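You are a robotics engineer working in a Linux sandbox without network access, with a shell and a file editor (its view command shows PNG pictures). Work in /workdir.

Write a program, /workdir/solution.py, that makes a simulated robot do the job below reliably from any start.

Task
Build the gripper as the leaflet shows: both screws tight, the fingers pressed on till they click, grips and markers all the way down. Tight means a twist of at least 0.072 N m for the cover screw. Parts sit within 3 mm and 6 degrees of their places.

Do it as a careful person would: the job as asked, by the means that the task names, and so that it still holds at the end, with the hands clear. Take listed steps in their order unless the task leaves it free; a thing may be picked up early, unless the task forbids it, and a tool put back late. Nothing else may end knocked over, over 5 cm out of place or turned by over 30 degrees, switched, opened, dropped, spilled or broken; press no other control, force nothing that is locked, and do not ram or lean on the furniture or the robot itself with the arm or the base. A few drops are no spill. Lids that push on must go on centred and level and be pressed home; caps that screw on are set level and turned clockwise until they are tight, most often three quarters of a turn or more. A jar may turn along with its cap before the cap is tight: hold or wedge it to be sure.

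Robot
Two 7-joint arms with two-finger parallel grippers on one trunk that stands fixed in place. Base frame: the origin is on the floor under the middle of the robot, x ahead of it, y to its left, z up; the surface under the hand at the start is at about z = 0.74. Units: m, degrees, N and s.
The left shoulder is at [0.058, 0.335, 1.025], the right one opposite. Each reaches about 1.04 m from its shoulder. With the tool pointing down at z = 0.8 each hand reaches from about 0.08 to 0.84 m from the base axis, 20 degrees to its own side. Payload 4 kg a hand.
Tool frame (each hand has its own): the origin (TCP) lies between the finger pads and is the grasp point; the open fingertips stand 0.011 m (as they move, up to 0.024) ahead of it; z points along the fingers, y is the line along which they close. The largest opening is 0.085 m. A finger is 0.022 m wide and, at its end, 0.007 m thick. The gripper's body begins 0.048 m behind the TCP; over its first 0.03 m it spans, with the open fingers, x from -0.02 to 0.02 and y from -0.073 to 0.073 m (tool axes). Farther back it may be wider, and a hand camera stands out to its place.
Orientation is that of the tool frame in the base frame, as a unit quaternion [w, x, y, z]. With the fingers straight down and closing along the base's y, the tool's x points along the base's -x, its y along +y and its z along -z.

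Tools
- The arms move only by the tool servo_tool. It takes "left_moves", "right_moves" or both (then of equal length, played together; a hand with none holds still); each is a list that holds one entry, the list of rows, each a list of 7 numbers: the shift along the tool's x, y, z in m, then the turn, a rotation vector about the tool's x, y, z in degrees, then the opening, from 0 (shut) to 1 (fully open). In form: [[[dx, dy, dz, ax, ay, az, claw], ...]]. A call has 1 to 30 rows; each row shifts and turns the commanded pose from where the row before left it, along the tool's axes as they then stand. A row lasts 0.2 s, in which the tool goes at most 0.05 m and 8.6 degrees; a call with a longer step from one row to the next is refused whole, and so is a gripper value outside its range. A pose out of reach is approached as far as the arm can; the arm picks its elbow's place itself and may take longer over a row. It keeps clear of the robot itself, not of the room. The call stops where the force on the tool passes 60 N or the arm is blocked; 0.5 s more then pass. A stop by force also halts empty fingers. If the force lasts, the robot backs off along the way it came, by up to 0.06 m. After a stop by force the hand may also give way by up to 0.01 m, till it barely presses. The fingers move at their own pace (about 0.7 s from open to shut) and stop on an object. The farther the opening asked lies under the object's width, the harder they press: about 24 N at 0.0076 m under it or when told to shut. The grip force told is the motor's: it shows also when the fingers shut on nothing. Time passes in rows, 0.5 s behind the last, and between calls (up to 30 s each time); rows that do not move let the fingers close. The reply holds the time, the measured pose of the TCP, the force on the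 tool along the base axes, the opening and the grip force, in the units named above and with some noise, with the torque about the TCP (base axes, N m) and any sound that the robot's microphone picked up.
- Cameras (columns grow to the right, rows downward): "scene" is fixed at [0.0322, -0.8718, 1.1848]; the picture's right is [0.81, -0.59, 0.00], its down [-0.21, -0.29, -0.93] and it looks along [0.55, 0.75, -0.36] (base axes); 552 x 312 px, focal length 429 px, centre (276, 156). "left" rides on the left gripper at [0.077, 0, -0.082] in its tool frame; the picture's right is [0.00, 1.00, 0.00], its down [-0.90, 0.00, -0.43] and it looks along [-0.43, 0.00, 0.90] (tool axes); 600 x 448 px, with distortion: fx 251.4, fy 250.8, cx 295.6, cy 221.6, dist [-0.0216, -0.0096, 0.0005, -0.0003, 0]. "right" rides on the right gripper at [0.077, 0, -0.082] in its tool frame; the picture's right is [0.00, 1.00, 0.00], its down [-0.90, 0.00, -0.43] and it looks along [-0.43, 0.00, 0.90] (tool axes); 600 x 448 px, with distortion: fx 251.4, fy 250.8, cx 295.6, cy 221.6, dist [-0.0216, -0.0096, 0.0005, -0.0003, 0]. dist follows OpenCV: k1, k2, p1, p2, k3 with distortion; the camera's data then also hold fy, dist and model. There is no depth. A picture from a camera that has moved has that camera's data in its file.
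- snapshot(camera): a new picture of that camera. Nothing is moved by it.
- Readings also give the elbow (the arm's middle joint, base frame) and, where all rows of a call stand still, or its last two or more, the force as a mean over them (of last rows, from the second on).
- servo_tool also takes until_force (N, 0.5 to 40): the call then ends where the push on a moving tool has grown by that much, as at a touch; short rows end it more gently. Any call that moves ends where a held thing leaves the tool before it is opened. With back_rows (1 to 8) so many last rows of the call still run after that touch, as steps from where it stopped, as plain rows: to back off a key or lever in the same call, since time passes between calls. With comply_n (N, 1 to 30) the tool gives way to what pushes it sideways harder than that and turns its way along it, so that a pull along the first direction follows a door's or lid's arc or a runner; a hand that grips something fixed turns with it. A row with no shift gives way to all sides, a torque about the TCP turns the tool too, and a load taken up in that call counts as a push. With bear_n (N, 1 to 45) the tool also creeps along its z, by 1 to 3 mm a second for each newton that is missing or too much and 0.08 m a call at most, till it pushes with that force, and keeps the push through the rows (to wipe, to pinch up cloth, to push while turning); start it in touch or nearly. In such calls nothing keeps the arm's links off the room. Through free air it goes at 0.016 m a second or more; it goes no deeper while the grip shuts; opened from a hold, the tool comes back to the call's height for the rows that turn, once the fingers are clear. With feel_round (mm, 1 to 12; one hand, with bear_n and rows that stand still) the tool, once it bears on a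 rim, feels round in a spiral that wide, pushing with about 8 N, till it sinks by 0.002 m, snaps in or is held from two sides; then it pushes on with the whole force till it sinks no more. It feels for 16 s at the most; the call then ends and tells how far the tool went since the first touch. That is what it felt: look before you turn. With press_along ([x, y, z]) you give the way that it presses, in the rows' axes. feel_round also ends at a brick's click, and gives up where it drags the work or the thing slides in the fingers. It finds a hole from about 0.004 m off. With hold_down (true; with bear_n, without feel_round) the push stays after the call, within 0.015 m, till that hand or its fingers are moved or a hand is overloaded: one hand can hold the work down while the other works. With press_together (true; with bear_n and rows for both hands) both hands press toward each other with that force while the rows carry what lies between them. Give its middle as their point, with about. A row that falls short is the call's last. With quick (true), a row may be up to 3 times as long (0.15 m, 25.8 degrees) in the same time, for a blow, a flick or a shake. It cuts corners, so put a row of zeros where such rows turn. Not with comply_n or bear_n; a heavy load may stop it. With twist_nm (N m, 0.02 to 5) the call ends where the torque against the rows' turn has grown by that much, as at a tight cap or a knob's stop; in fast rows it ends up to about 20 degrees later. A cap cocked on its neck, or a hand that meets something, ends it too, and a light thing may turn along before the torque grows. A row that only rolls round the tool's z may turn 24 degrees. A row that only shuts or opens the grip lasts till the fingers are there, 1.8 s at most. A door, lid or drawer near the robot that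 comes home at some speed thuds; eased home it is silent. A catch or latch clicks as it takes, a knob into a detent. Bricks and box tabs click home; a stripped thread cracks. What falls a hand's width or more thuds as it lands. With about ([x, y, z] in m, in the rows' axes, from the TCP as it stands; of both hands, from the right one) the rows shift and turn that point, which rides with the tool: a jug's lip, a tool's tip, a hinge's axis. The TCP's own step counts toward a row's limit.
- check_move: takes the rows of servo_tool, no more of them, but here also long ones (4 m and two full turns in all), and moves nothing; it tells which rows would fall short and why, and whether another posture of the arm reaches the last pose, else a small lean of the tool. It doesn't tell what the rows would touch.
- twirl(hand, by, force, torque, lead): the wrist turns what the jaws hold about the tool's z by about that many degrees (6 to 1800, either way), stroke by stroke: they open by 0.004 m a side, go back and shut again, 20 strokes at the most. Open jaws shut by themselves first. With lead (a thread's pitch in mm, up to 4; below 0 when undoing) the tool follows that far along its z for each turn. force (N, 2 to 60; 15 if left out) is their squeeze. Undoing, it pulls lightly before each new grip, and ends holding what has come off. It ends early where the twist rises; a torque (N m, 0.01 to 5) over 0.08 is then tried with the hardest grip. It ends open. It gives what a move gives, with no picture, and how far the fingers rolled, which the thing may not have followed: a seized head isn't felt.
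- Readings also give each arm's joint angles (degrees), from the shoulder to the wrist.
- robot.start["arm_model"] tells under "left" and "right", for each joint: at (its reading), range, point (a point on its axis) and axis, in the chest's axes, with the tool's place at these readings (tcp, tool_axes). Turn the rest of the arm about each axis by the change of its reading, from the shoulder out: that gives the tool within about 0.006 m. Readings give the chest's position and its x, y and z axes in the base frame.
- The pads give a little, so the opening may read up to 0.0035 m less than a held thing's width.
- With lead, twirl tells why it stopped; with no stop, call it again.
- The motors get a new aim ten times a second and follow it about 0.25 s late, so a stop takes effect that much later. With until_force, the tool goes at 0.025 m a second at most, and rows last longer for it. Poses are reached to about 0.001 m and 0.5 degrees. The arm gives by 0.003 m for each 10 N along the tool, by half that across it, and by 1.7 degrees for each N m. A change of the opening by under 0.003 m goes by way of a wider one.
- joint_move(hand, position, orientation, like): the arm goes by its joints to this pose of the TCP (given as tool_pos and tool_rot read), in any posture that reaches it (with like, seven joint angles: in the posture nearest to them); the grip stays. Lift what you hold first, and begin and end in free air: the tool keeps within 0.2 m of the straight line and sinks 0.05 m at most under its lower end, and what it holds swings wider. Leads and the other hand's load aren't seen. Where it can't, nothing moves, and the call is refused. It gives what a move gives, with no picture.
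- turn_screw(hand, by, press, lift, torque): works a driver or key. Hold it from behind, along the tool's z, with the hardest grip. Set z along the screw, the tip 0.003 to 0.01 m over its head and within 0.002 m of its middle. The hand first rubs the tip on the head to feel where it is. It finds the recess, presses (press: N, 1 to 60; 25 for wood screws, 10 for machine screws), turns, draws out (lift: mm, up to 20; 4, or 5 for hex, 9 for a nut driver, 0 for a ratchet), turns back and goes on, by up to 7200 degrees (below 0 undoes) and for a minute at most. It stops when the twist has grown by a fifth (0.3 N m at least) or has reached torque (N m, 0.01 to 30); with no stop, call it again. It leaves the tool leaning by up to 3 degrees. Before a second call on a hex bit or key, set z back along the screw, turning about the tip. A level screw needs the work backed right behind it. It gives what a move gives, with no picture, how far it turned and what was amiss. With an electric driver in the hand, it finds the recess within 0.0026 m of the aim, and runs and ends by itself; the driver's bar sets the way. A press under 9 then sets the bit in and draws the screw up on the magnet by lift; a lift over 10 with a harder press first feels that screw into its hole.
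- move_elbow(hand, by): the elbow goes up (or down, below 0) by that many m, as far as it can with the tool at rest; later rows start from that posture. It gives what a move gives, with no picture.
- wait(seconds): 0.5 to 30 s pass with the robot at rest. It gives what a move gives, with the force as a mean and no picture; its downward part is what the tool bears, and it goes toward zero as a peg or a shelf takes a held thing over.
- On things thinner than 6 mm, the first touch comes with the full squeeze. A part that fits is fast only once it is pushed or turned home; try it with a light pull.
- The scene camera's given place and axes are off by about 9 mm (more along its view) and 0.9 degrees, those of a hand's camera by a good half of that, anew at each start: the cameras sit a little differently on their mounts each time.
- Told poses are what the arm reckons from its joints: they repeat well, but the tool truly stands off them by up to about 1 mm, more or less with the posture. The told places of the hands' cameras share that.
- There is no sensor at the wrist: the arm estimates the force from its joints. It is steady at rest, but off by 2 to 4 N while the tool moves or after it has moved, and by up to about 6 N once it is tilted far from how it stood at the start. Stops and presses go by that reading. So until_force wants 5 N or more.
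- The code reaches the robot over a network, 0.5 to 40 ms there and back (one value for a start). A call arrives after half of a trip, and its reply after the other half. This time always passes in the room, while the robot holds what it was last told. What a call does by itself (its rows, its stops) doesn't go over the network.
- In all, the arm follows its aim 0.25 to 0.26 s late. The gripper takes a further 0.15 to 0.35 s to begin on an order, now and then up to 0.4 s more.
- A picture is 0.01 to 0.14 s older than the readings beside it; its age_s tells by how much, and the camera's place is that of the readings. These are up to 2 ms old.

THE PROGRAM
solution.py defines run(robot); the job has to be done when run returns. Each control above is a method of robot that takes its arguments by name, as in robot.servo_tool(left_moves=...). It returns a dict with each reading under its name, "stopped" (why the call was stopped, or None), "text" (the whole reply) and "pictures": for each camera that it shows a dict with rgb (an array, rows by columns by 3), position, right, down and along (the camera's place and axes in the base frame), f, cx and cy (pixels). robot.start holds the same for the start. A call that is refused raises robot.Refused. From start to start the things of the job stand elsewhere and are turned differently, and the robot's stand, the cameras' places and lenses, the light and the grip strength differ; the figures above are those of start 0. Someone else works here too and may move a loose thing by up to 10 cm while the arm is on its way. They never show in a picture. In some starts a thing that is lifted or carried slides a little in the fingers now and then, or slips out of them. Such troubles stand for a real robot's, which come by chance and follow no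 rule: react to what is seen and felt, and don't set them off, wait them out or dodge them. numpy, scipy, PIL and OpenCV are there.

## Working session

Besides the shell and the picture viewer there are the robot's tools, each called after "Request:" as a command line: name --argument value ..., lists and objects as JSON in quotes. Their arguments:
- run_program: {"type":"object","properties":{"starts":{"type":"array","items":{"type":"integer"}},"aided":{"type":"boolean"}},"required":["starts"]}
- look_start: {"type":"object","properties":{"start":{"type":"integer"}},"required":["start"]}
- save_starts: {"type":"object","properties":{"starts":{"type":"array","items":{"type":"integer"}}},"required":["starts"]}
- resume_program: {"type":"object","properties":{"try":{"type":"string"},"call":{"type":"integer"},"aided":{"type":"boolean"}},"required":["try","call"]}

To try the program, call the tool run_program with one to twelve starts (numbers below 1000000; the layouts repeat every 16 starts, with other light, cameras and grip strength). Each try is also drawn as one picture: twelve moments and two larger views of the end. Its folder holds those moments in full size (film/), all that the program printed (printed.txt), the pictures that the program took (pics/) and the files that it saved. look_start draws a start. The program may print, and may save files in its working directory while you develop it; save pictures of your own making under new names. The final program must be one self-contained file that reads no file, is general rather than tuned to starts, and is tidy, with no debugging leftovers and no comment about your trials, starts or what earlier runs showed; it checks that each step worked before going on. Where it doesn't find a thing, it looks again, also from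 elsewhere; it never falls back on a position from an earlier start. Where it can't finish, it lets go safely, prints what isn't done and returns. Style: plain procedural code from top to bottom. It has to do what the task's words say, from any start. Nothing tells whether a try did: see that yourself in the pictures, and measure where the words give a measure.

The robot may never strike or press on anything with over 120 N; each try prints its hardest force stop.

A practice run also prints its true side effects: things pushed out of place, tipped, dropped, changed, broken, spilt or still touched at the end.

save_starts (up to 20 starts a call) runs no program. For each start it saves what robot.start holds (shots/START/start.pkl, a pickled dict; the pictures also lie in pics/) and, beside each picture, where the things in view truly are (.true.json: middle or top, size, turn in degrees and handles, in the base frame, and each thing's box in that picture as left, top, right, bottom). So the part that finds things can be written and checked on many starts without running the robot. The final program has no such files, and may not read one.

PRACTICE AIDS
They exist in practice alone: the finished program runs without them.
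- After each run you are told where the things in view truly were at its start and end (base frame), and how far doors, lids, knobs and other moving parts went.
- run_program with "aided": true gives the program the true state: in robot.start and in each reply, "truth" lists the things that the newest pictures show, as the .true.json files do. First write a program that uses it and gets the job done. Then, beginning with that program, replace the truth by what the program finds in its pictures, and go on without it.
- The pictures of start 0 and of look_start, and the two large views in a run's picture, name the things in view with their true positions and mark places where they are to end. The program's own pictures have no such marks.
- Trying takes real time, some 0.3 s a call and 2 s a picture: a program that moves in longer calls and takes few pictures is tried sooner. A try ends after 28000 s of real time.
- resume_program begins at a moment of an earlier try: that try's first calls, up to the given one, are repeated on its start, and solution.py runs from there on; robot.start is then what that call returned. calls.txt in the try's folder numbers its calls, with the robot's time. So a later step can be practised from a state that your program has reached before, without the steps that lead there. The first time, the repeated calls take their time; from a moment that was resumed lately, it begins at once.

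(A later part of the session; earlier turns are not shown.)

```bash
cd /workdir; cat src/a_geom.py src/b_motion.py src/c_shapes.py
```

```text
"""Builds the data gripper of the leaflet, guided by the two hand cameras."""
import functools
import itertools

import cv2
import numpy as np
from scipy import ndimage, spatial
from scipy.spatial.transform import Rotation

MM = 0.001
HANDS = ("left", "right")
FULL_WIDTH = 0.0853
TOOTH = 4.712 * MM
UP = np.array([0.0, 0.0, 1.0])
BENCH = np.array([[0.24, -0.62], [1.0, 0.52]])
CELL = 0.004
world = {}


class Trouble(Exception):
    """A step did not work; the caller may try it again."""


# ---------------------------------------------------------------- poses

def pose(rot=None, at=(0, 0, 0)):
    T = np.eye(4)
    T[:3, :3] = np.eye(3) if rot is None else rot
    T[:3, 3] = at
    return T


def shift(x=0.0, y=0.0, z=0.0):
    return pose(None, (x, y, z))


def turn(axis, degrees):
    return twist(np.r_[0, 0, 0, np.eye(3)["xyz".index(axis)] * np.radians(degrees)])


def twist(d):
    return pose(cv2.Rodrigues(np.asarray(d[3:], float))[0], d[:3])


def untwist(T):
    return np.r_[T[:3, 3], Rotation.from_matrix(T[:3, :3]).as_rotvec()]


def inv(T):
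    return pose(T[:3, :3].T, -T[:3, :3].T @ T[:3, 3])


def moved(T, points):
    return np.asarray(points) @ T[:3, :3].T + T[:3, 3]


def squared(axes):
    """The rotation matrix nearest to three rounded axes."""
    return Rotation.from_matrix(np.array(axes).T).as_matrix()


def told_camera(picture):
    return pose(squared([picture["right"], picture["down"], picture["along"]]), picture["position"])


def angle(A, B):
    """Degrees between the orientations of two poses."""
    return np.degrees(np.arccos(np.clip((np.sum(A[:3, :3] * B[:3, :3]) - 1) / 2, -1, 1)))


def lean(A, B=np.eye(4)):
    """Degrees between the z axes of two poses."""
    return np.degrees(np.arccos(np.clip(A[:3, 2] @ B[:3, 2], -1, 1)))


def heading(T):
    return np.degrees(np.arctan2(T[1, 0], T[0, 0]))


def norm(v):
    return np.linalg.norm(v, axis=-1)


def unit(v):
    return v / (norm(v)[..., None] + 1e-12)


DOWN = turn("y", 180)


def tool_down(at, yaw=0.0, tilt=0.0):
    """Fingers down at a point. At yaw 0 the camera is on the robot's side; tilt points the fingers away from it."""
    return shift(*at) @ turn("z", yaw) @ turn("y", -tilt) @ DOWN


# ---------------------------------------------------------------- the arms

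def setup(robot):
    start = robot.start
    chest = pose(np.array(start["chest axes"]).T, start["chest position"])
    world.update(robot=robot, reading=start, arm={}, aim={}, claw={}, told_mount={}, mount={}, held={},
                 shapes=make_shapes(), things=[], built=[], last_seen={}, doubts=[], snaps=0, table=0.739)
    world["shapes"]["shell"] = world["shapes"]["housing"]
    for hand in HANDS:
        told = start["arm_model"][hand]
        tcp = chest @ pose(squared(told["tool_axes"]), told["tcp"])
        world["arm"][hand] = dict(at=np.array(told["at"]), range=np.array(told["range"]), tcp=tcp,
                                  point=moved(chest, told["point"]), axis=unit(told["axis"] @ chest[:3, :3].T))
        world["told_mount"][hand] = world["mount"][hand] = inv(tcp) @ told_camera(start["pictures"][hand])
        world["aim"][hand], world["claw"][hand], world["held"][hand] = tool(hand), 1.0, None


def act(control, **args):
    try:
        world["reading"] = getattr(world["robot"], control)(**args)
    except world["robot"].Refused as refusal:
        raise Trouble("the robot refused a call: " + str(refusal))
    world["snaps"] += any(line.startswith("heard") and "snap" in line for line in world["reading"]["text"].split("\n"))
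    return world["reading"]


def tool(hand):
    w, x, y, z = world["reading"][hand + "_tool_rot"]
    return pose(Rotation.from_quat([x, y, z, w]).as_matrix(), world["reading"][hand + "_tool_pos"])


def joints(hand):
    return np.array(world["reading"][hand + "_joint angles"], float)


def width(hand):
    return world["reading"][hand + "_gripper_width"]


def shoulder(hand):
    return world["arm"][hand]["point"][1]


def other(hand):
    return HANDS[1 - HANDS.index(hand)]


def forward(hand, q):
    """The tool's pose at these joint angles, and the joints' axes and points."""
    arm, T, axes, points = world["arm"][hand], np.eye(4), [], []
    for point, axis, change in zip(arm["point"], arm["axis"], np.radians(q - arm["at"])):
        axes.append(T[:3, :3] @ axis)
        points.append(T[:3, :3] @ point + T[:3, 3])
        rot = cv2.Rodrigues(axis * change)[0]
        T = T @ pose(rot, point - rot @ point)
    return T @ arm["tcp"], np.array(axes), np.array(points)


def follow(hand, q, path):
    """Predicts the joint angles at the end of a path, and rates how awkward it is (inf: out of reach)."""
    low, high = world["arm"][hand]["range"].T
    awkward = 0.0
    for goal in path + path[-1:] * 2:
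        T, axes, points = forward(hand, q)
        jacobian = np.r_[np.cross(axes, T[:3, 3] - points).T, axes.T]
        error = np.r_[goal[:3, 3] - T[:3, 3], cv2.Rodrigues(goal[:3, :3] @ T[:3, :3].T)[0].ravel()]
        for _ in range(2):
            step = np.degrees(jacobian.T @ np.linalg.solve(jacobian @ jacobian.T + 1e-4 * np.eye(6), error))
            free = (q + step > low) & (q + step < high)
            if free.all():
                break
            jacobian = jacobian * free
        q = np.clip(q + step, low, high)
        if norm(error[:3]) > 0.08 or q[3] < 8 or abs(q[2]) > 110:
            return q, np.inf
        margin = min((q - low).min(), (high - q).min())
        awkward = max(awkward, max(0, 12 - margin) / 6 + max(0, 36 - q[3]) ** 2 / 100 + max(0, abs(q[2]) - 55) / 20)
    return q, awkward if norm(error[:3]) < 0.003 and norm(error[3:]) < 0.02 else np.inf


def between(A, B, step=0.04, degrees=8.0):
    d = untwist(inv(A) @ B)
    n = int(max(1, np.ceil(norm(d[:3]) / step), np.ceil(np.degrees(norm(d[3:])) / degrees)))
    return [A @ twist(d * k / n) for k in range(1, n + 1)]


def swing(A, B, extra):
    """A straight way from A to B that turns about the vertical, by extra degrees more than it has to."""
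    rot = B[:3, :3] @ A[:3, :3].T
    spin = np.degrees(np.arctan2(rot[1, 0] - rot[0, 1], rot[0, 0] + rot[1, 1]))
    rest = untwist(inv(A) @ turn("z", -spin) @ B) * [0, 0, 0, 1, 1, 1]
    spin += extra
    n = int(max(1, np.ceil(norm(B[:3, 3] - A[:3, 3]) / 0.045), np.ceil((abs(spin) + np.degrees(norm(rest))) / 8.4)))
    return [pose((turn("z", spin * k / n) @ A @ twist(rest * k / n))[:3, :3], A[:3, 3] + (B[:3, 3] - A[:3, 3]) * k / n)
            for k in range(1, n + 1)]


def play(hand, path, opening=None, still=0, **options):
    """Sends a hand along a list of poses, with one opening for all or one for each. Returns why it stopped short, or None."""
    poses = [world["aim"][hand]] + path
    poses += poses[-1:] * still
    claws = np.broadcast_to(world["claw"][hand] if opening is None else np.clip(np.divide(opening, FULL_WIDTH), 0, 1), len(poses) - 1)
    rows = [[*(untwist(inv(A) @ B) * np.repeat([1, 180 / np.pi], 3)).round(9).tolist(), float(claw)]
            for A, B, claw in zip(poses, poses[1:], claws)]
    world["claw"][hand], why = claws[-1], None
    for k in range(0, len(rows), 30):
        reply = act("servo_tool", **{hand + "_moves": [rows[k:k + 30]]}, **options)
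        why = reply["stopped"] or ("out of reach" if "out of reach" in reply["text"] else None)
        world["aim"][hand] = tool(hand) if why or "bear_n" in options else poses[min(k + 30, len(rows))]
        load = world["held"][hand]
        if load and width(hand) < load["wide"] - 0.004:
            world["held"][hand], world["last_seen"][load["kind"]] = None, tool(hand) @ load["in_hand"]
            raise Trouble("the " + load["kind"] + " slipped out of the fingers")
        if why:
            break
    return why


def trust_reading(hand, share, turning=True):
    """Moves the remembered aim by a share of the way to where the tool is read to be."""
    off = untwist(inv(world["aim"][hand]) @ tool(hand))
    if norm(off[:3]) > 2 * MM or np.degrees(norm(off[3:])) > 1:
        share, turning = 1.0, True
    world["aim"][hand] = world["aim"][hand] @ twist(off * share * np.repeat([1, turning], 3))


def move(hand, goal, opening=None, step=0.04, **options):
    return play(hand, between(world["aim"][hand], goal, step), opening, **options)


def settle(hand, goal, within=0.25 * MM):
    """Goes to a pose nearby and corrects what the joints' friction leaves of the way."""
    why = move(hand, goal, step=0.015, still=1)
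    for _ in range(5):
        if why or norm(tool(hand)[:3, 3] - goal[:3, 3]) < within:
            break
        trust_reading(hand, 0.6, turning=False)
        why = move(hand, goal, still=1)
    return why


def raised(T, z):
    return shift(z=max(0.0, z - T[2, 3])) @ T


def brushing(hand, path, mate):
    """Rates how near a hand and its load come on a way to the leaflet, or to the other hand at the pose mate."""
    points, load = hand_shape(width(hand) + 0.01)["corners"][::5], world["held"][hand]
    if load:
        points = np.r_[points, moved(load["in_hand"], shape(load)["corners"][::3])]
    swept, room = np.concatenate([moved(T, points) for T in path[::-2]]), 0.03
    tall = [(shape(thing), thing["pose"], 0.0) for thing in loose("leaflet")]
    for model, T, margin in tall + [(hand_shape(width(other(hand))), mate, 0.01)] * (mate is not None):
        near = moved(inv(T), swept)
        near = near[((near > model["corners"].min(0) - 0.04) & (near < model["corners"].max(0) + 0.04)).all(1)]
        if len(near):
            room = min(room, distance(model["hull"], near).min() - margin)
    return crowding(room, 0.02)


def route(hand, goal, z, mate=None):
    """The cost and the poses of the handiest way up to a height, across, and down to a goal."""
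    start = world["aim"][hand]
    A, B = raised(start, z), raised(goal, z)
    rise = between(start, A) if A[2, 3] > start[2, 3] + MM else []
    sink = between(B, goal) if B[2, 3] > goal[2, 3] + MM else []
    best = np.inf, None
    for extra in (0, 360, -360):
        path = rise + swing(A, B, extra) + sink
        if len(path) / 40 < best[0] and len(path) < len(rise + sink) + 52:
            cost = len(path) / 40 + follow(hand, joints(hand), path)[1]
            if cost < best[0]:
                best = cheapest([best, (cost + brushing(hand, path[len(rise):], mate), path)])
    return best


def raise_elbow(hand, sunk=30):
    """Brings an elbow that has sunk to one side back over the arm."""
    if abs(joints(hand)[2]) > sunk:
        act("move_elbow", hand=hand, by=0.2)
        world["aim"][hand] = tool(hand)


def travel(hand, goal, z, opening=None):
    path = route(hand, goal, z, tool(other(hand)))[1]
    if path is None:
        raise Trouble("the arm cannot get there")
    why = play(hand, path, opening, still=1)
    if why:
        raise Trouble("the arm was stopped on its way: " + why)
    trust_reading(hand, 0.5)


def bearing(hand, at):
    """The direction from a shoulder to a point, in degrees."""
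    return np.degrees(np.arctan2(at[1] - shoulder(hand)[1], at[0] - shoulder(hand)[0]))


def handiest(hand, goals, z):
    """Of several (cost, pose) options, the pose that is cheapest together with the way to it."""
    best = np.inf, None
    for cost, goal in sorted(goals, key=lambda option: option[0]):
        if cost < best[0]:
            best = cheapest([best, (cost + route(hand, goal, z, tool(other(hand)))[0], goal)])
    if best[1] is None:
        raise Trouble("the arm cannot get there")
    return best[1]


def park(hand):
    at = shoulder(hand) * [0, 1.3, 0] + [0.45, 0, 1.02]
    if norm(tool(hand)[:3, 3] - at) > 0.02:
        travel(hand, handiest(hand, [(0.3 * (yaw < 90), tool_down(at, yaw)) for yaw in range(-45, 270, 45)], 1.0), 1.0)
    raise_elbow(hand)

# ---------------------------------------------------------------- shapes: convex solids, given in mm

def rect(x0, x1, y0, y1):
    return np.array([[x0, y0], [x1, y0], [x1, y1], [x0, y1]], float)


def disc(radius, x=0.0, corners=24):
    a = np.arange(corners) * 2 * np.pi / corners
    return np.c_[x + radius * np.cos(a), radius * np.sin(a)]


def ring(outline, z):
    return np.c_[outline, np.full(len(outline), z)] * MM


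def prism(outline, z0, z1, top=None):
    return np.r_[ring(outline, z0), ring(outline if top is None else top, z1)]


def box(x0, x1, y0, y1, z0, z1):
    return prism(rect(x0, x1, y0, y1), z0, z1)


def capped(x0, x1, y0, y1, z0, z1, c):
    """A box whose top edges are chamfered."""
    return [box(x0, x1, y0, y1, z0, z1 - c), prism(rect(x0, x1, y0, y1), z1 - c, z1, rect(x0 + c, x1 - c, y0 + c, y1 - c))]


def around(solids, times=2):
    """The solids, repeated evenly round the z axis."""
    return [moved(turn("z", 360 * k / times), solid) for k in range(times) for solid in solids]


def normal(polygon):
    spokes = polygon - polygon.mean(-2, keepdims=True)
    return unit(np.cross(spokes, np.roll(spokes, -1, -2)).sum(-2) * 1e9)


def planes_of(solid):
    """Outward normals and offsets of a solid's sides, bottom and top."""
    n = len(solid) // 2
    i, j = np.arange(n), (np.arange(n) + 1) % n
    sides, ends = solid[np.c_[i, j, n + j, n + i]], solid.reshape(2, n, 3)
    normals, middles = np.r_[normal(sides), normal(ends)], np.r_[sides.mean(1), ends.mean(1)]
    normals *= np.sign(np.sum(normals * (middles - solid.mean(0)), 1))[:, None]
    return np.c_[normals, np.sum(normals * middles, 1)]


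def hull_of(solids):
    planes = [planes_of(solid) for solid in solids]
    return np.concatenate(planes), np.cumsum([0] + [len(p) for p in planes[:-1]])


def distance(hull, points):
    """About how far the points are outside a hull; below 0 inside."""
    planes, starts = hull
    return np.maximum.reduceat(points @ planes[:, :3].T - planes[:, 3], starts, 1).min(1)


def gap(A, T, B, far=0.03):
    """About the least distance, up to far, between shape B and shape A at pose T in B's axes."""
    least = far
    for points, other_shape in ((moved(T, A["corners"]), B), (moved(inv(T), B["corners"]), A)):
        corners = other_shape["corners"]
        points = points[((points > corners.min(0) - far) & (points < corners.max(0) + far)).all(1)]
        if len(points):
            least = min(least, distance(other_shape["hull"], points).min())
    return least


def hidden(hull, points, eye):
    planes, starts = hull
    rate = (eye - points) @ planes[:, :3].T
    t = (planes[:, 3] - points @ planes[:, :3].T) / np.where(np.abs(rate) < 1e-12, 1e-12, rate)
    enter = np.maximum.reduceat(np.where(rate < 0, t, 0), starts, 1).clip(min=0)
    leave = np.minimum.reduceat(np.where(rate >= 0, t, 1), starts, 1).clip(max=1)
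    return (enter < leave).any(1)


def probes_in(solids, hull):
    """A dozen points spread through a shape's inside, the first of them in its bulk."""
    corners = np.concatenate(solids)
    points = np.stack(np.meshgrid(*np.linspace(corners.min(0), corners.max(0), 21).T), -1).reshape(-1, 3)
    depth = -distance(hull, points)
    chosen = [points[depth.argmax()]]
    points = points[depth >= min(2.5 * MM, 0.4 * depth.max())]
    while len(chosen) < 12:
        chosen.append(points[norm(points[:, None] - chosen).min(1).argmax()])
    return np.array(chosen)


def shape_of(solids, drawings=(), step=1.0):
    """Points along the edges of joined solids and of outlines drawn on them, with what it takes to see them."""
    hull, edges = hull_of(solids), []
    for solid in solids:
        n, faces = len(solid) // 2, planes_of(solid)[:, :3]
        for i in range(n):
            j = (i + 1) % n
            edges += [(solid[i], solid[j], faces[i], faces[n]), (solid[n + i], solid[n + j], faces[i], faces[n + 1]),
                      (solid[i], solid[n + i], faces[i], faces[(i - 1) % n])]
    creases = len(edges)
    for outline in drawings:
        edges += [(a, b, normal(outline), normal(outline)) for a, b in zip(outline, np.roll(outline, -1, 0))]
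    a, b, face, mate = map(np.array, zip(*edges))
    counts = np.maximum(1, np.round(norm(b - a) / (step * MM))).astype(int)
    k = np.repeat(np.arange(len(edges)), counts)
    points = a[k] + (b - a)[k] * np.concatenate([(np.arange(c) + 0.5) / c for c in counts])[:, None]
    along, face, mate, drawn = unit(b - a)[k], face[k], mate[k], k >= creases
    turns = (np.arange(48) + 0.5) * 2 * np.pi / 48
    spokes = face[:, None] * np.cos(turns)[:, None] + np.cross(along, face)[:, None] * np.sin(turns)[:, None]
    inside = np.stack([distance(hull, points + 0.1 * MM * spokes[:, s]) < 1e-9 for s in range(48)], 1)
    share, rounded = inside.mean(1), (np.sum(face * mate, 1) > 0.9) & ~drawn
    keep = np.flatnonzero(drawn | (rounded & (share < 0.55)) | ((np.abs(share - 0.5) > 0.05) & (share < 0.95)))
    keep = np.sort(keep[np.unique(np.round(np.c_[points / MM, np.abs(along)][keep] * 20), axis=0, return_index=True)[1]])
    skin = points + 0.03 * MM * unit((spokes * ~inside[:, :, None]).sum(1))
    return dict(solids=solids, hull=hull, corners=np.concatenate(solids), points=points[keep], along=along[keep],
                skin=skin[keep], face=face[keep], mate=mate[keep], rounded=rounded[keep], probes=probes_in(solids, hull))


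def only(shape, keep):
    return dict(shape, **{key: shape[key][keep] for key in ("points", "along", "skin", "face", "mate", "rounded")})


def merged(pieces):
    """One shape made of several (shape, pose) pieces."""
    solids = [moved(T, solid) for shape, T in pieces for solid in shape["solids"]]
    whole = dict(solids=solids, hull=hull_of(solids), corners=np.concatenate(solids), probes=pieces[0][0]["probes"])
    whole["rounded"] = np.concatenate([shape["rounded"] for shape, _ in pieces])
    for key in ("points", "skin", "along", "face", "mate"):
        whole[key] = np.concatenate([shape[key] @ T[:3, :3].T + T[:3, 3] * (key in ("points", "skin")) for shape, T in pieces])
    return whole


def make_shapes():
    """Every part stands on z = 0. A rack's origin is under its post, a finger's in its socket."""
    holes = lambda radius, z: around([ring(disc(radius, 60), z)])
    cog = prism(np.array([[8, -1.6], [11.8, -0.45], [11.8, 0.45], [8, 1.6]]), 0.5, 8.6)
    tooth = np.array([[-1.84, -12.5], [1.84, -12.5], [0.63, -9.2], [-0.63, -9.2]])
    page = turn("y", -60)
    rod = lambda x0, x1, r0, r1: moved(shift(z=0.0105) @ turn("y", 94), prism(disc(r0, corners=16), x0, x1, disc(r1, corners=16)))
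    return dict(
        leaflet=dict(shape_of([prism(np.array([[0, 0], [195, 0], [153, 265]]), -210, 210)[:, [0, 2, 1]]],
                              [moved(page, ring(rect(22.5, 78.5, -195, -57.5), 0.1))], 4),
                     probes=moved(page, ring([(v, u) for v in (32, 69) for u in (-126, -66, -186, -96, -156)], 0))),
        screwdriver=dict(shape_of([rod(-101, -58, 13, 15.5), rod(-58, -9, 15.5, 10.5), rod(-9, 101, 3, 3)], step=2),
                         probes=ring([(x, y) for x in (-55, -15, -93, -35, -75) for y in (-5, 5)], 14)),
        block=shape_of([box(-40, 40, -15.75, 15.75, 0.5, 14.5)], step=1.5),
        housing=shape_of([box(-71, 71, -29, 29, 0.5, 7.8)] + around([
            box(20.6, 71, -29, 29, 7.8, 42.1), box(45.2, 71, -29, 29, 42.1, 52.5), box(21.5, 45.2, 19.3, 29, 42.1, 52.5),
            box(21.5, 45.2, -29, -19.3, 42.1, 52.5), box(-12.3, 12.3, 11.6, 13, 7.8, 14)]), holes(2.6, 52.5), 1.5),
        cover=shape_of([box(-16.1, 16.1, -6.5, 6.5, 0.5, 7.8)] + around([
            box(-71, 71, 6.5, 29, 0.5, 7.8), box(48.1, 71, -6.5, 6.5, 0.5, 7.8)]), holes(2.7, 7.8), 1.5),
        servo=shape_of([box(-20, 20, -11, 11, 0.5, 32.1), prism(disc(4.9), 32.1, 33.8), prism(disc(3), 33.8, 43),
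                        prism(disc(3), 43, 44, disc(2))]),
        pinion=shape_of([prism(disc(8.6, corners=28), 0.5, 9.9)] + around([moved(turn("z", 90), cog)], 14),
                        [ring(disc(3), 9.9)]),
        rack=shape_of([box(-7.7, 63.7, -18.9, -12.5, 0.5, 9.8), box(-7.7, 8, -12.5, 7.2, 0.5, 9.8),
                       *capped(-6, 6, -6, 6, 9.8, 19.4, 1), *capped(-4.55, 4.55, -4.55, 4.55, 19.4, 33.5, 1.2),
                       *[prism(tooth + [10.14 + k * TOOTH / MM, 0], 0.5, 9.8) for k in range(12)]]),
        screw=shape_of([prism(disc(2), 0.3, 15.7), prism(disc(4.3), 15.7, 19.3), prism(disc(4.3), 19.3, 20, disc(3.6))]),
        finger=shape_of([box(-8.55, 8.55, -8.5, 8.5, 0, 13.7), prism(rect(-8.55, 8.55, -8.5, 8.5), 13.7, 36, rect(-4, 8.55, -8.5, 8.5)),
                         *capped(-1.8, 6.26, -6, 6, 36, 54, 1.2), box(-30, -8.55, -7, 7, 9.2, 13.6),
                         box(-24.6, -17.6, -3.5, 3.5, 13.6, 22)]),
        grip=shape_of(capped(-8, 8, -10, 10, 0, 23.9, 2)),
        marker=shape_of([box(-9, 9, -9, 9, 0, 18.1)], [ring(rect(-7.16, 7.16, -7.16, 7.16), 18.1),
                        ring(rect(-5.17, -2.97, -5.17, 5.17), 18.1), ring(rect(-1.09, 5.17, -5.17, 5.17), 18.1)]))


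# ---------------------------------------------------------------- the robot's own hand, in the tool frame

def fingertip(opening):
    """How far the fingertips stand ahead of the TCP."""
    return np.sqrt(0.0575 ** 2 - (opening / 2 - 0.0057) ** 2) - 0.033


def link(half_width, y0, z0, y1, z1, radius):
    """A flat bar between two pivots of the fingers' linkage."""
    ahead = unit(np.array([y1 - y0, z1 - z0])) * radius
    aside = ahead[::-1] * [1, -1]
    outline = np.array([[y0, z0] - ahead - aside, [y1, z1] + ahead - aside, [y1, z1] + ahead + aside, [y0, z0] - ahead + aside])
    return prism(outline, -half_width, half_width)[:, [2, 0, 1]]


def hand_solids(opening, grown=0.0):
    """Both pads first, then the rest of the fingers, the body and the camera."""
    y, tip, g = opening / 2 / MM, fingertip(opening) / MM, grown
    crank = np.arcsin((y - 5.7) / 57.5) - np.arcsin(37 / 57.5)
    elbow = 30.6 + 31.5 * np.cos(crank) + 3.8 * np.sin(crank), -83.5 - 31.5 * np.sin(crank) - 3.8 * np.cos(crank)
    pad = box(-11 - g, 11 + g, y - g, y + 7.5 + g, tip - 37.5, tip + g)
    back = prism(rect(-8 - g, 8 + g, y + 1, y + 15 + g), tip - 46, tip - 9 + g, rect(-7.5 - g, 7.5 + g, y + 1, y + 12 + g))
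    linkage = [link(13.5 + g, y + 7.5, tip - 44.5, y + 25.5, tip - 51, 6.5 + g), link(13.5 + g, y + 25.5, tip - 51, *elbow, 6 + g),
               link(19.5 + g, 13.2, -77.5, y + 7.5, tip - 44.5, 6 + g)]
    return around([pad]) + around([back] + linkage) + [box(-30 - g, 30 + g, -40, 40, -140, -57 + g), box(-62, 40, -45, 45, -220, -100)]


def hand_shape(opening):
    """The hand with its camera and wrist, for keeping clear of things."""
    return outside_of_hand(round(min(opening, FULL_WIDTH) / MM * 2) / 2 * MM)


@functools.lru_cache(None)
def outside_of_hand(opening):
    solids, points = hand_solids(opening) + [box(30, 102, -24, 24, -135, -70), box(-48, 48, -48, 48, -340, -220)], []
    for solid in solids:
        low, high = solid[:4], solid[4:]
        for a, b in ((low, high), (low, np.roll(low, 1, 0)), (high, np.roll(high, 1, 0)), (high, np.roll(high, 2, 0))):
            steps = np.linspace(0, 1, int(norm(b - a).max() / (0.005 if len(points) < 8 else 0.016)) + 2)
            points.append((a + (b - a) * steps[:, None, None]).reshape(-1, 3))
    return dict(solids=solids, hull=hull_of(solids), corners=np.unique(np.round(np.concatenate(points), 6), axis=0))


def pads_shape(opening):
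    """The two pads as the hand's own camera sees them: dark faces, cut corners and a light strip on the side."""
    y, tip = opening / 2 / MM, fingertip(opening) / MM
    outline = np.array([[10.9, -37.4], [10.9, -3.4], [7.5, 0], [-7.5, 0], [-10.9, -3.4], [-10.9, -37.4]]) + [0, tip]
    pad = prism(outline, y + 0.15, y + 6.83)[:, [0, 2, 1]]
    strip = ring(rect(y + 1.57, y + 6.83, tip - 37.4, tip - 3.4), 10.9)[:, [2, 0, 1]]
    shape = shape_of([pad, pad * [1, -1, 1]], [strip, strip * [1, -1, 1]], step=0.7)
    return only(shape, (shape["points"][:, 0] < 10.8 * MM) | (np.abs(shape["points"][:, 1]) > (y + 0.2) * MM))
```

```bash
cd /workdir; cat src/g_look.py
```

```text
# ---------------------------------------------------------------- keeping track of things

def known(kind):
    return [thing for thing in world["things"] + world["built"] + list(world["held"].values()) if thing and thing["kind"] == kind]


def loose(kind):
    return [thing for thing in world["things"] if thing["kind"] == kind]


def forget(thing):
    world["things"] = apart(world["things"], thing)
    world["last_seen"][thing["kind"]] = thing["pose"]


def present(thing, pictures, T):
    """The share of a thing's inside, at a pose, in which the pictures show something other than plain ground."""
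    yes, seen = showing([(picture, colour_map(picture)) for picture in pictures], moved(T, shape(thing)["probes"]), -1)
    return (yes.sum() + 1) / (seen.sum() + 1)


def candidates(kind, pictures, low, high, fallen):
    """What find gives, rated lower where a close look has found nothing before."""
    found = find(kind, pictures, low, high, rests_of(kind) if fallen else [np.eye(4)])
    for thing in found:
        thing["rating"] -= 0.15 * sum(was == kind and norm(spot - middle(thing)) < 0.008 for was, spot in world["doubts"])
    return sorted(found, key=lambda thing: -thing["rating"])


def take_stock(pictures, low, high, fallen=()):
    """Forgets the things that the pictures show to be gone, and finds the missing ones in a patch of the table."""
    for thing in world["things"]:
        if thing["kind"] != "leaflet" and present(thing, pictures, thing["pose"]) < 0.45:
            forget(thing)
    for kind, (count, _, _) in KINDS.items():
        missing = count - len(known(kind))
        if missing > 0:
            found = candidates(kind, pictures, low, high, kind in fallen)
            say("found", kind, [(round(thing["rating"], 2), np.round(middle(thing), 3), round(lean(thing["rest"]))) for thing in found[:3]])
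            world["things"] += [thing for thing in found if thing["rating"] > 0.33][:missing]


def sweep(aside=0.0):
    """Pictures of the whole table."""
    pictures, row = [], [(0.42, 0.94, 0), (0.57, 0.94, 0), (0.70, 0.96, 12)]
    for hand, lanes in (("right", (-0.38, -0.12)), ("left", (0.36, 0.12))):
        park(other(hand))
        for y, stops in zip(lanes, (row, row[::-1])):
            for x, z, tilt in stops:
                goals = [(abs(yaw) / 30, tool_down((x - aside, y + aside, z), yaw, tilt)) for yaw in (0, -15, 15, -30, 30)]
                travel(hand, handiest(hand, goals, z), z, FULL_WIDTH)
                pictures.append(look(hand))
    return pictures


def survey():
    pictures = sweep()
    for hand in HANDS:
        say("cal", calibrate(hand, [picture for picture in pictures if picture["hand"] == hand]))
    take_stock(pictures, *BENCH)
    map_ground(pictures)


def look_round(spot):
    """Close pictures of the table round a spot."""
    hand = min(HANDS, key=lambda hand: norm(spot - shoulder(hand)) + bool(world["held"][hand]))
    park(other(hand))
    pictures = []
    for dx, dy in ((0.03, 0.06), (0.03, -0.06), (-0.05, -0.05), (-0.05, 0.05)):
        goals = []
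        for yaw, tilt, up in itertools.product((0, -30, 30, -60, 60, 180), (0, 20, 40), (0.095, 0.13, 0.17)):
            T = shift(spot[0] + dx, spot[1] + dy, world["table"]) @ tool_down((0, 0, 0), bearing(hand, spot) + yaw, tilt) @ shift(z=-up)
            if in_reach(hand, T) and T[2, 3] > world["table"] + 0.085 and clearance(T, FULL_WIDTH) > 0.02:
                goals.append((abs(yaw) / 60 + tilt / 30 + up * 15, T))
        try:
            travel(hand, handiest(hand, goals, cruise()), cruise(), None if world["held"][hand] else FULL_WIDTH)
            pictures.append(look(hand))
        except Trouble:
            continue
    return pictures


def search(kind):
    """Looks for a part where it was last, then wherever something like it shows on the whole table."""
    spots = [world["last_seen"].pop(kind)[:3, 3]] if kind in world["last_seen"] else []
    for aside in (0.04, -0.03, None):
        for spot in spots:
            take_stock(look_round(spot), spot[:2] - 0.15, spot[:2] + 0.15, [kind])
            if loose(kind):
                return
        if aside:
            spots = [middle(thing) for thing in candidates(kind, sweep(aside), *BENCH, True)[:3]]
    raise Trouble("no " + kind + " is to be seen")


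def slid_over(picture, thing, span):
    """The poses, the best first, at which a thing fits a picture when it is slid and turned a little on the table."""
    found, centre = [], middle(thing)
    hiding = screens(picture, centre, thing)
    for yaw in (0, -7, 7, -14, 14):
        if abs(yaw) < 180 / KINDS[thing["kind"]][1]:
            T = shift(*centre) @ turn("z", yaw) @ shift(*-centre) @ thing["pose"]
            match, step = slide(picture, shape(thing), T, hiding, span)
            found.append((-match, shift(*on_level(picture, project(picture, centre) + step, centre[2])[0] - centre) @ T))
    return [T for _, T in sorted(found, key=lambda option: option[0])]


def bar_contrast(picture, T):
    """How much darker a marker's top is along the place of its bar than beside it."""
    lines = moved(T, np.array([ring([(x, y) for y in (-3, -1, 1, 3)], 18.1) for x in (-2.03, -4.07, 0.5)]))
    return sample(smooth(picture), project(picture, lines)).mean((1, 2)) @ [-2, 1, 1]


def confirm(thing, picture):
    """Measures a thing in a close picture, or forgets it if it isn't there."""
    fits = [measure(thing, [picture], T) for T in [thing["pose"]] + slid_over(picture, thing, 14)[:2]]
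    T, support = max(fits, key=lambda result: result[1])
    if thing["kind"] == "marker" and lean(T) < 30:
        T, support = measure(thing, [picture], max((T @ turn("z", a) for a in (0, 90, 180, 270)), key=lambda S: bar_contrast(picture, S)))
    say("confirm", thing, T, support)
    if support < 0.38 or present(thing, [picture], T) < 0.6:
        forget(thing)
        world["doubts"].append((thing["kind"], middle(thing)))
        raise Trouble("the " + thing["kind"] + " is not where it was")
    thing["pose"] = T


def check_hold(hand, picture):
    """Measures how the part lies in the fingers. It can only have slid along the pads or turned between them."""
    thing = world["held"][hand]
    thing["pose"] = expected = picture["tool"] @ thing["in_hand"]
    pads = picture["tool"] @ shift(z=0.015)
    views = [(picture, screens(picture, pads[:3, 3], thing))]
    T, support = fit(shape(thing), expected, views, expected, belief([0.8, 0.2, 0.3], [0.5, 1.2, 1], inv(expected) @ pads))
    say("hold", thing, T, support, picture["tool"])
    thing["in_hand"] = inv(picture["tool"]) @ T


def assembled(parts):
    return merged([(world["shapes"]["shell"], np.eye(4))] + [(shape(part), part["seat"]) for part in parts])


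def rebuild():
    """Makes one shape of the housing and what is fitted to it."""
    world["shapes"]["housing"] = assembled(world["built"])


def check_work(pictures):
    """Measures where the housing stands."""
    work = housing()
    if len(pictures) == 1:
        confirm(work, pictures[0])
    views = [(picture, screens(picture, middle(work), work)) for picture in pictures]
    T, support = fit(shape(work), work["pose"], views, level(work, work["pose"]), belief([20, 20, 1], [0.15, 0.15, 20]))
    say("work", work, T, support)
    work["pose"] = T


def upright(T):
    return shift(*T[:3, 3]) @ turn("z", heading(T))


def fit_fitted(parts, pictures, steps, sureness):
    """How parts that move as one have moved on the housing from their seats, and the share of their edges found."""
    work, origin = housing(), parts[-1]["seat"]
    model = merged([(shape(part), inv(origin) @ part["seat"]) for part in parts])
    others = assembled(apart(world["built"], *parts))["hull"], work["pose"]
    views = [(picture, screens(picture, middle(work), work) + [others]) for picture in pictures]
    expected = work["pose"] @ upright(origin)
    fits = [fit(model, work["pose"] @ shift(*step) @ origin, views, expected, sureness) for step in steps]
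    T, support = max(fits, key=lambda result: result[1] - 10 * norm(result[0][:3, 3] - expected[:3, 3]))
    return inv(work["pose"]) @ T @ inv(origin), support


def check_parent(parent, pictures):
    """Measures a fitted part again, along with all that slides with it."""
    parts = [part for part in world["built"] if part["root"] == parent["root"]]
    steps = [(x * MM, 0, 0) for x in (0, -2.5, 2.5)]
    change, support = fit_fitted(parts, pictures, steps, belief([2, 0.5, 0.15], [0.5, 0.5, 1.5]))
    say("parent", dict(parent, pose=parent["seat"]), change @ parent["seat"], support)
    if support > 0.3:
        for part in parts:
            part["seat"] = change @ part["seat"]
        rebuild()
```

```bash
cd /workdir; cat src/h_work.py src/z_run.py
```

```text
# ---------------------------------------------------------------- taking and putting

def shut_on(hand, kind, wide, opening):
    play(hand, [], 0.0, still=2)
    say("width", width(hand), wide, world["reading"][hand + "_grasp_force"])
    if not -3.5 * MM < width(hand) - wide < 2 * MM:
        play(hand, [], opening, still=2)
        raise Trouble("the fingers did not close on the " + kind)


def grasp(thing, hand, G, wide, opening):
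    """Looks at a thing from close by and shuts the fingers on it."""
    planned = thing["pose"]
    travel(hand, planned @ G @ shift(z=-0.065), cruise(), opening)
    above = look(hand)
    confirm(thing, above)
    if angle(planned, thing["pose"]) > 25 or clearance(thing["pose"] @ G, opening, thing) < 0:
        raise Trouble("the " + thing["kind"] + " needs another grasp")
    move(hand, thing["pose"] @ G @ shift(z=-0.06))
    if move(hand, thing["pose"] @ G @ shift(z=-0.003), step=0.005, until_force=9, still=1):
        raise Trouble("something is in the fingers' way")
    T, support = measure(thing, [above, look(hand)])
    say("between", thing, T, support)
    thing["pose"] = T
    settle(hand, T @ G, 0.4 * MM)
    shut_on(hand, thing["kind"], wide, opening)


def pick(thing, rest, hand, G, wide, opening):
    """Takes a thing up; rest is the way up in which it can be put down again."""
    park(other(hand))
    grasp(thing, hand, G, wide, opening)
    pads = shift(z=0.015)
    off = untwist(inv(tool(hand) @ pads) @ thing["pose"] @ G @ pads)
    thing.update(in_hand=pads @ twist(off * [1, 0, 1, 0, 1, 0]) @ inv(G @ pads), wide=width(hand), rest=rest)
    forget(thing)
    world["held"][hand] = thing
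    move(hand, shift(z=0.02) @ world["aim"][hand], step=0.007)


def let_go(hand):
    world["held"][hand] = None
    play(hand, [], width(hand) + 0.008, still=2)
    move(hand, shift(z=0.021) @ world["aim"][hand], step=0.007)


def footprint(thing):
    """Points that cover a thing on its site: the housing lies crosswise there, other things any way round."""
    if thing["kind"] == "housing":
        return table_grid((-0.029, -0.071), (0.03, 0.072), 0, 0.0142).reshape(-1, 3)
    radius = norm(np.ptp(moved(thing["rest"], shape(thing)["corners"]), axis=0)[:2]) / 2
    return np.concatenate([ring(disc(share * radius / MM), 0) for share in (0.3, 0.7, 1)])


def set_down(hand):
    """Puts what a hand holds on a free spot of the table."""
    thing = world["held"][hand]
    spot, centre = best_site(footprint(thing))[1], middle(dict(thing, pose=thing["rest"])) * [1, 1, 0]
    ends = [shift(*spot) @ turn("z", yaw) @ shift(*-centre) @ thing["rest"] @ inv(thing["in_hand"])
            for yaw in ((90, 270) if thing["kind"] == "housing" else range(0, 360, 30))]
    above = handiest(hand, [(crowding(clearance(T, thing["wide"] + 0.008), 0.02), shift(z=0.015) @ T)
                            for T in ends if in_reach(hand, T)], cruise())
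    end = shift(z=-0.015) @ above @ thing["in_hand"]
    travel(hand, above, cruise())
    check_hold(hand, look(hand))
    move(hand, shift(z=0.006) @ end @ inv(thing["in_hand"]), step=0.005)
    move(hand, shift(z=-0.005) @ end @ inv(thing["in_hand"]), step=0.001, until_force=5, still=1)
    thing["pose"] = level(thing, tool(hand) @ thing["in_hand"])
    say("set_down", thing, tool(hand) @ thing["in_hand"], 0)
    let_go(hand)
    world["things"].append(thing)


def plan_move(thing):
    """The cost, the next rest and the grasp for moving a thing: to stand upright if that can be, else nearer to that."""
    pinches = sum(PINCHES[thing["kind"]], [])
    for rest in sorted(rests_of(thing["kind"]), key=lean):
        if lean(rest) < max(1, lean(thing["rest"]) - 45):
            cost, plan = plan_grasp(thing, holds(thing, pinches, range(-165, 181, 15), [thing["rest"], rest]), lambda *_: 0)
            if plan:
                return cost, rest, plan
    return np.inf, None, None


def shift_aside(thing):
    _, rest, plan = plan_move(thing)
    if plan is None:
        raise Trouble("the fingers cannot get at the " + thing["kind"])
    pick(thing, rest, *plan)
    set_down(plan[0])


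def recover():
    """After a trouble: puts down what the hands hold and draws them back."""
    for hand in HANDS:
        try:
            if world["held"][hand]:
                move(hand, raised(world["aim"][hand], cruise()), step=0.01)
                set_down(hand)
            elif tool(hand)[2, 3] < cruise():
                let_go(hand)
        except Trouble as trouble:
            say("recover", str(trouble))


def insist(step, *args, tries=8):
    """Tries a step until it works."""
    for _ in range(tries - 1):
        try:
            return step(*args)
        except Trouble as trouble:
            say("TROUBLE", str(trouble))
            recover()
    return step(*args)


def place_housing():
    """Makes sure that the housing stands crosswise on a flat spot that both hands reach."""
    if not loose("housing"):
        search("housing")
    work = housing()
    if "site" not in work or norm(work["site"] - middle(work)) > 0.02:
        points = footprint(work)
        here = site_costs(work["pose"][None, :3, 3], moved(turn("z", heading(work["pose"]) - 90), points), work)[0]
        if here + 8 * work["pose"][0, 0] ** 2 + lean(work["pose"]) / 5 > best_site(points, work)[0] + 2.5:
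            shift_aside(work)
        work["site"] = middle(work)


# ---------------------------------------------------------------- fitting the parts

# how far each part travels from its first touch to its seat (mm), the push that takes it home (N),
# and the height over its seat (mm) from which on it counts as caught on something
FITS = dict(servo=(45, 10, 3), pinion=(10, 10, 2.6), rack=(10.5, 9, 3.6), cover=(23.5, 10, 2.6), screw=(11.7, 7, 2.4),
            finger=(14.5, 25, 2.6), grip=(18.5, 16, 2.2), marker=(9, 14, 2.2))


def seat_of(kind, parent, place):
    """Where a part belongs, in the housing's axes; place is given in the axes of its parent, if it has one."""
    entry = shift(z=FITS[kind][0] * MM)
    return upright(parent["seat"] @ place @ entry) @ inv(entry) if parent else place


def fetch(kind, seat):
    """Takes up a part so that it can be fitted, by way of another spot if need be. Returns the hand."""
    depth, tilts = FITS[kind][0] * MM, range(-60, 61, 15) if kind == "screw" else [0]
    for attempt in range(4):
        if not loose(kind):
            search(kind)
        for hand in HANDS:
            raise_elbow(hand)
        options = [(*plan_grasp(thing, holds(thing, PINCHES[kind][0], tilts, [thing["rest"], np.eye(4)]),
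                                lambda hand, G, wide: plan_seat(hand, kind, G, wide, seat, depth)[0]), thing) for thing in loose(kind)]
        cost, plan, thing = cheapest(options)
        say("plan", kind, cost, plan and (plan[0], plan[2:], round(lean(plan[1], DOWN))))
        detour, nearest = cheapest((plan_move(one)[0] + 2.5 + 3 * attempt, one) for one in loose(kind)) if cost > 4 else (np.inf, None)
        if cost < detour:
            pick(thing, np.eye(4), *plan)
            return plan[0]
        shift_aside(nearest)
    raise Trouble("the " + kind + " cannot be taken the right way")


def tool_over(hand, seat, height):
    """The tool's pose that puts the part in its fingers at a height over a seat."""
    return housing()["pose"] @ seat @ shift(z=height) @ inv(world["held"][hand]["in_hand"])


def height_over(hand, seat):
    return (inv(housing()["pose"] @ seat) @ tool(hand) @ world["held"][hand]["in_hand"])[2, 3]


def take_aim(hand, parent, place):
    """Looks at the part and its seat from the side and from just over it. Returns the seat."""
    kind, pictures = world["held"][hand]["kind"], []
    depth = FITS[kind][0] * MM
    for height, aside in ((0.04, 0.065 if kind == "cover" else 0.04), (0.008, 0)):
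        goal = tool_over(hand, seat_of(kind, parent, place), depth + height)
        if pictures:
            move(hand, raised(goal, tool(hand)[2, 3]))
            move(hand, goal, still=1)
        else:
            travel(hand, raised(goal @ shift(y=aside), cruise()), cruise())
        pictures.append(look(hand))
        check_hold(hand, pictures[-1])
        check_work(pictures)
        if parent:
            check_parent(parent, pictures)
    return seat_of(kind, parent, place)


def lower_home(hand, seat, short, feeling):
    """Lowers the part into its seat, all but a short way. Tells whether it got there."""
    kind = world["held"][hand]["kind"]
    depth, push, caught = np.multiply(FITS[kind], [MM, 1, MM])
    settle(hand, tool_over(hand, seat, depth + 0.0015))
    say("entry", hand, seat)
    move(hand, tool_over(hand, seat, short - 0.002), step=0.0012, until_force=7, still=1)
    say("down", hand, seat)
    if feeling and height_over(hand, seat) > short + caught:
        along = tool(hand)[:3, :3].T @ -UP
        play(hand, [], still=2, bear_n=min(push, 10), feel_round=3, press_along=along.tolist())
        say("felt", hand, seat)
    if push > 10 or height_over(hand, seat) > short + 0.0016:
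        move(hand, shift(z=-height_over(hand, seat) + short - push * 0.0006) @ world["aim"][hand], step=0.001, until_force=push, still=1)
        say("pressed", hand, seat)
    return height_over(hand, seat) < short + caught


def inspect(hand, part):
    """Looks at a fitted part from two sides. Returns the pose that it has on the housing, and how well that fits."""
    start, pictures = world["aim"][hand], []
    for goal in (start @ shift(z=-0.02), raised(start @ shift(y=-0.035), cruise())):
        move(hand, goal, still=1)
        pictures.append(look(hand))
    check_work(pictures)
    change, support = fit_fitted([part], pictures, [(0, 0, z * MM) for z in (0, 3, 6)], belief([1.5, 1.5, 3], [1.5, 1.5, 3]))
    say("inspect", dict(part, pose=part["seat"]), change @ part["seat"], support)
    return change @ part["seat"], support


def press_on(hand, part, force):
    """Presses on the top of a fitted part with the shut fingers."""
    corners = shape(part)["corners"]
    top = housing()["pose"] @ part["seat"] @ shift(*corners[corners[:, 2] > corners[:, 2].max() - 0.1 * MM].mean(0))
    goals = [top @ tool_down((0, 0, fingertip(0) + 0.01), yaw) for yaw in range(0, 360, 45)]
    travel(hand, handiest(hand, [(crowding(clearance(T @ shift(z=0.008), 0)), T) for T in goals], cruise()), cruise(), 0.0)
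    move(hand, world["aim"][hand] @ shift(z=0.012 + force * 0.0006), step=0.0012, until_force=force, still=1)
    move(hand, raised(world["aim"][hand], top[2, 3] + 0.045), step=0.01)


def seated(part, T, support):
    off = inv(part["seat"]) @ T
    return support > 0.3 and off[2, 3] < FITS[part["kind"]][2] * MM and norm(off[:2, 3]) < 2.5 * MM and lean(off) < (6 if part["kind"] == "screw" else 3.5)


def add(kind, parent, place):
    """Fetches a part, fits it and checks that it sits. Returns it."""
    place_housing()
    hand = fetch(kind, seat_of(kind, parent, place))
    part, depth, snaps = world["held"][hand], FITS[kind][0] * MM, world["snaps"]
    _, S, short = plan_seat(hand, kind, inv(part["in_hand"]), part["wide"], seat_of(kind, parent, place), depth)
    if S is None:
        raise Trouble("the " + kind + " cannot be fitted as it is held")
    for attempt in range(3):
        seat = take_aim(hand, parent, place @ S)
        if lower_home(hand, seat, short, attempt > 0):
            break
        move(hand, tool_over(hand, seat, depth + 0.01), step=0.004)
    else:
        raise Trouble("the " + kind + " does not go in")
    let_go(hand)
    part.update(seat=seat, root=parent["root"] if parent else len(world["built"]))
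    world["built"].append(part)
    rebuild()
    T, support = inspect(hand, part)
    if support > 0.3 and (not seated(part, T, support) or kind == "finger" and world["snaps"] == snaps):
        press_on(hand, dict(part, seat=T), FITS[kind][1] + 8)
        T, support = inspect(hand, part)
    if not (world["snaps"] > snaps if kind == "finger" else seated(part, T, support)):
        world["built"].pop()
        rebuild()
        part.update(pose=housing()["pose"] @ T, rest=shift(z=T[2, 3]))
        world["things"].append(part)
        raise Trouble("the " + kind + " does not sit right")
    if seated(part, T, support):
        part["seat"] = shift(*T[:2, 3], seat[2, 3]) @ turn("z", heading(T))
        rebuild()
    return part


# ---------------------------------------------------------------- the screws

STROKE = 84
COVER_TOP = 60.4 * MM
SNUG, TIGHT = 0.045, 0.078


def head_grasp(screw, yaw):
    """The tool's pose at the start of a stroke on a screw's head."""
    return housing()["pose"] @ tool_down((*screw["seat"][:2, 3], COVER_TOP + fingertip(0.009)), yaw) @ turn("z", -STROKE / 2)


def plan_strokes(screw, holder, G, wide):
    """The cost and the yaw of turning a screw with one hand while the other holds the housing."""
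    hand, options = other(holder), []
    if ((housing()["pose"] @ G)[1, 3] - head_grasp(screw, 0)[1, 3]) * shoulder(holder)[1] < 0:
        return np.inf, None
    for yaw in (0, 180):
        T = head_grasp(screw, yaw)
        room = min(gap(hand_shape(0.016), inv(housing()["pose"] @ G) @ T @ turn("z", a), hand_shape(wide + 0.012), 0.06)
                   for a in (0, STROKE / 2, STROKE))
        cost, path = route(hand, T, cruise()) if room > 0.02 else (np.inf, None)
        if path:
            options.append((cost + crowding(room - 0.015, 0.04) + follow(hand, joints(hand), path + between(T, T @ turn("z", STROKE)))[1], yaw))
    return cheapest(options)


def stroke(hand, start, count):
    """Turns what is under the fingers clockwise: shut, turn, open, turn back. The pads slip once it is tight."""
    there = between(start, start @ turn("z", STROKE), degrees=21.1)
    path = [start] + there + there[-1:] + there[-2::-1] + [start]
    raise_elbow(hand, 45)
    settle(hand, start, 0.4 * MM)
    if play(hand, path * count, ([0.0] * (len(there) + 1) + [0.015] * (len(there) + 1)) * count):
        play(hand, [], 0.015, still=2)


def resists(hand, start, torque):
    """Tells whether the screw under the fingers takes a torque."""
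    move(hand, start @ turn("z", 15), 0.015, still=1)
    reply = act("twirl", hand=hand, by=50, force=60, lead=0.7, torque=torque)
    world["aim"][hand] = tool(hand)
    move(hand, start, 0.015, still=1)
    return "torque asked for" in reply["text"]


def check_screw(screw, pictures, drops):
    """Measures a screw's head, which may have sunk by one of several drops (mm)."""
    change, support = fit_fitted([screw], pictures, [(0, 0, -drop * MM) for drop in drops], belief([0.4, 0.4, 3], 1))
    say("head", dict(screw, pose=screw["seat"]), change @ screw["seat"], support)
    screw["seat"] = upright(change @ screw["seat"])
    rebuild()


def brace(screw):
    """Holds the housing with one hand and brings the other over a screw. Returns that hand and its yaw."""
    place_housing()
    for hand in HANDS:
        park(hand)
    work = housing()
    plan = plan_grasp(work, holds(work, PINCHES["housing"][1], (-55, -45, -35, 35, 45, 55), [np.eye(4)]),
                      lambda *hold: plan_strokes(screw, *hold)[0])[1]
    if plan is None:
        raise Trouble("the housing cannot be held for screwing")
    holder, G, wide, opening = plan
    hand, yaw = other(holder), plan_strokes(screw, holder, G, wide)[1]
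    say("brace", holder, yaw, round(lean(G, DOWN)), "up" if G[2, 0] > 0 else "down")
    outward = work["pose"][:3, 0] * np.sign(screw["seat"][0, 3])
    travel(hand, shift(*0.04 * outward + 0.07 * UP) @ head_grasp(screw, yaw), cruise(), 0.015)
    check_work([look(hand)])
    travel(holder, work["pose"] @ G @ shift(z=-0.06), cruise(), opening)
    check_work([look(hand)])
    if move(holder, work["pose"] @ G, step=0.005, until_force=9, still=1):
        raise Trouble("something is in the fingers' way")
    shut_on(holder, "housing", wide, opening)
    pictures = []
    for over in (0.02 * outward + 0.05 * UP, 0.015 * UP):
        move(hand, shift(*over) @ head_grasp(screw, yaw), still=1)
        pictures.append(look(hand))
        check_work(pictures)
    check_screw(screw, pictures, (0, 2, 4))
    return hand, yaw


def screw_down(screw):
    """Turns a screw down with the fingertips, which just touch the cover. Tells whether they got it tight."""
    hand, yaw = brace(screw)
    start = head_grasp(screw, yaw)
    settle(hand, start @ shift(z=-0.003))
    move(hand, start @ shift(z=0.005), step=0.0005, until_force=5, still=1)
    touch = (inv(start) @ tool(hand))[2, 3]
    say("touch", touch)
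    if abs(touch) > 2.5 * MM:
        raise Trouble("the fingers do not get round the screw's head")
    start = start @ shift(z=np.clip(touch, -MM, MM) - 0.2 * MM)
    for batch in range(14):
        stroke(hand, start, 3)
        if batch > 6 and resists(hand, start, SNUG):
            break
    else:
        raise Trouble("the screw does not come down on the cover")
    stroke(hand, start, 3)
    tight = any(resists(hand, start, TIGHT) for _ in range(2))
    say("tight", batch, tight)
    move(hand, start @ shift(z=-0.015), step=0.005, still=1)
    check_screw(screw, [look(hand)], (0, 2, 4))
    let_go(hand)
    park(hand)
    let_go(other(hand))
    return tight
# ---------------------------------------------------------------- the job

def build():
    survey()
    servo = insist(add, "servo", None, shift(z=8.05 * MM))
    pinion = insist(add, "pinion", servo, shift(z=34.1 * MM))
    lag = np.radians((heading(pinion["seat"]) + 180 / 14) % (360 / 14) - 180 / 14) * 10.5 * MM
    racks = [insist(add, "rack", None, turn("z", yaw) @ shift(-36 * MM + lag, 0, 42.3 * MM)) for yaw in (0, 180)]
    cover = insist(add, "cover", None, shift(z=52.7 * MM))
    holes = [np.array([x * MM, 0, 0]) for x in (60, -60)]
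    screws = [insist(add, "screw", None, shift(*(hole + min(moved(cover["seat"], holes), key=lambda p: norm(p - hole)))[:2] / 2, 48.7 * MM))
              for hole in holes]
    for screw in screws:
        insist(screw_down, screw)
    fingers = [insist(add, "finger", rack, shift(z=19.4 * MM)) for rack in racks]
    for finger in fingers:
        insist(add, "grip", finger, shift(2.23 * MM, 0, 36 * MM))
    for finger, yaw in zip(fingers, (0, 180)):
        insist(add, "marker", finger, shift(-21.1 * MM, 0, 13.6 * MM) @ turn("z", yaw))


def run(robot):
    setup(robot)
    try:
        build()
    except Trouble as trouble:
        print("Not finished:", trouble)
        recover()
    for hand in HANDS:
        park(hand)
```

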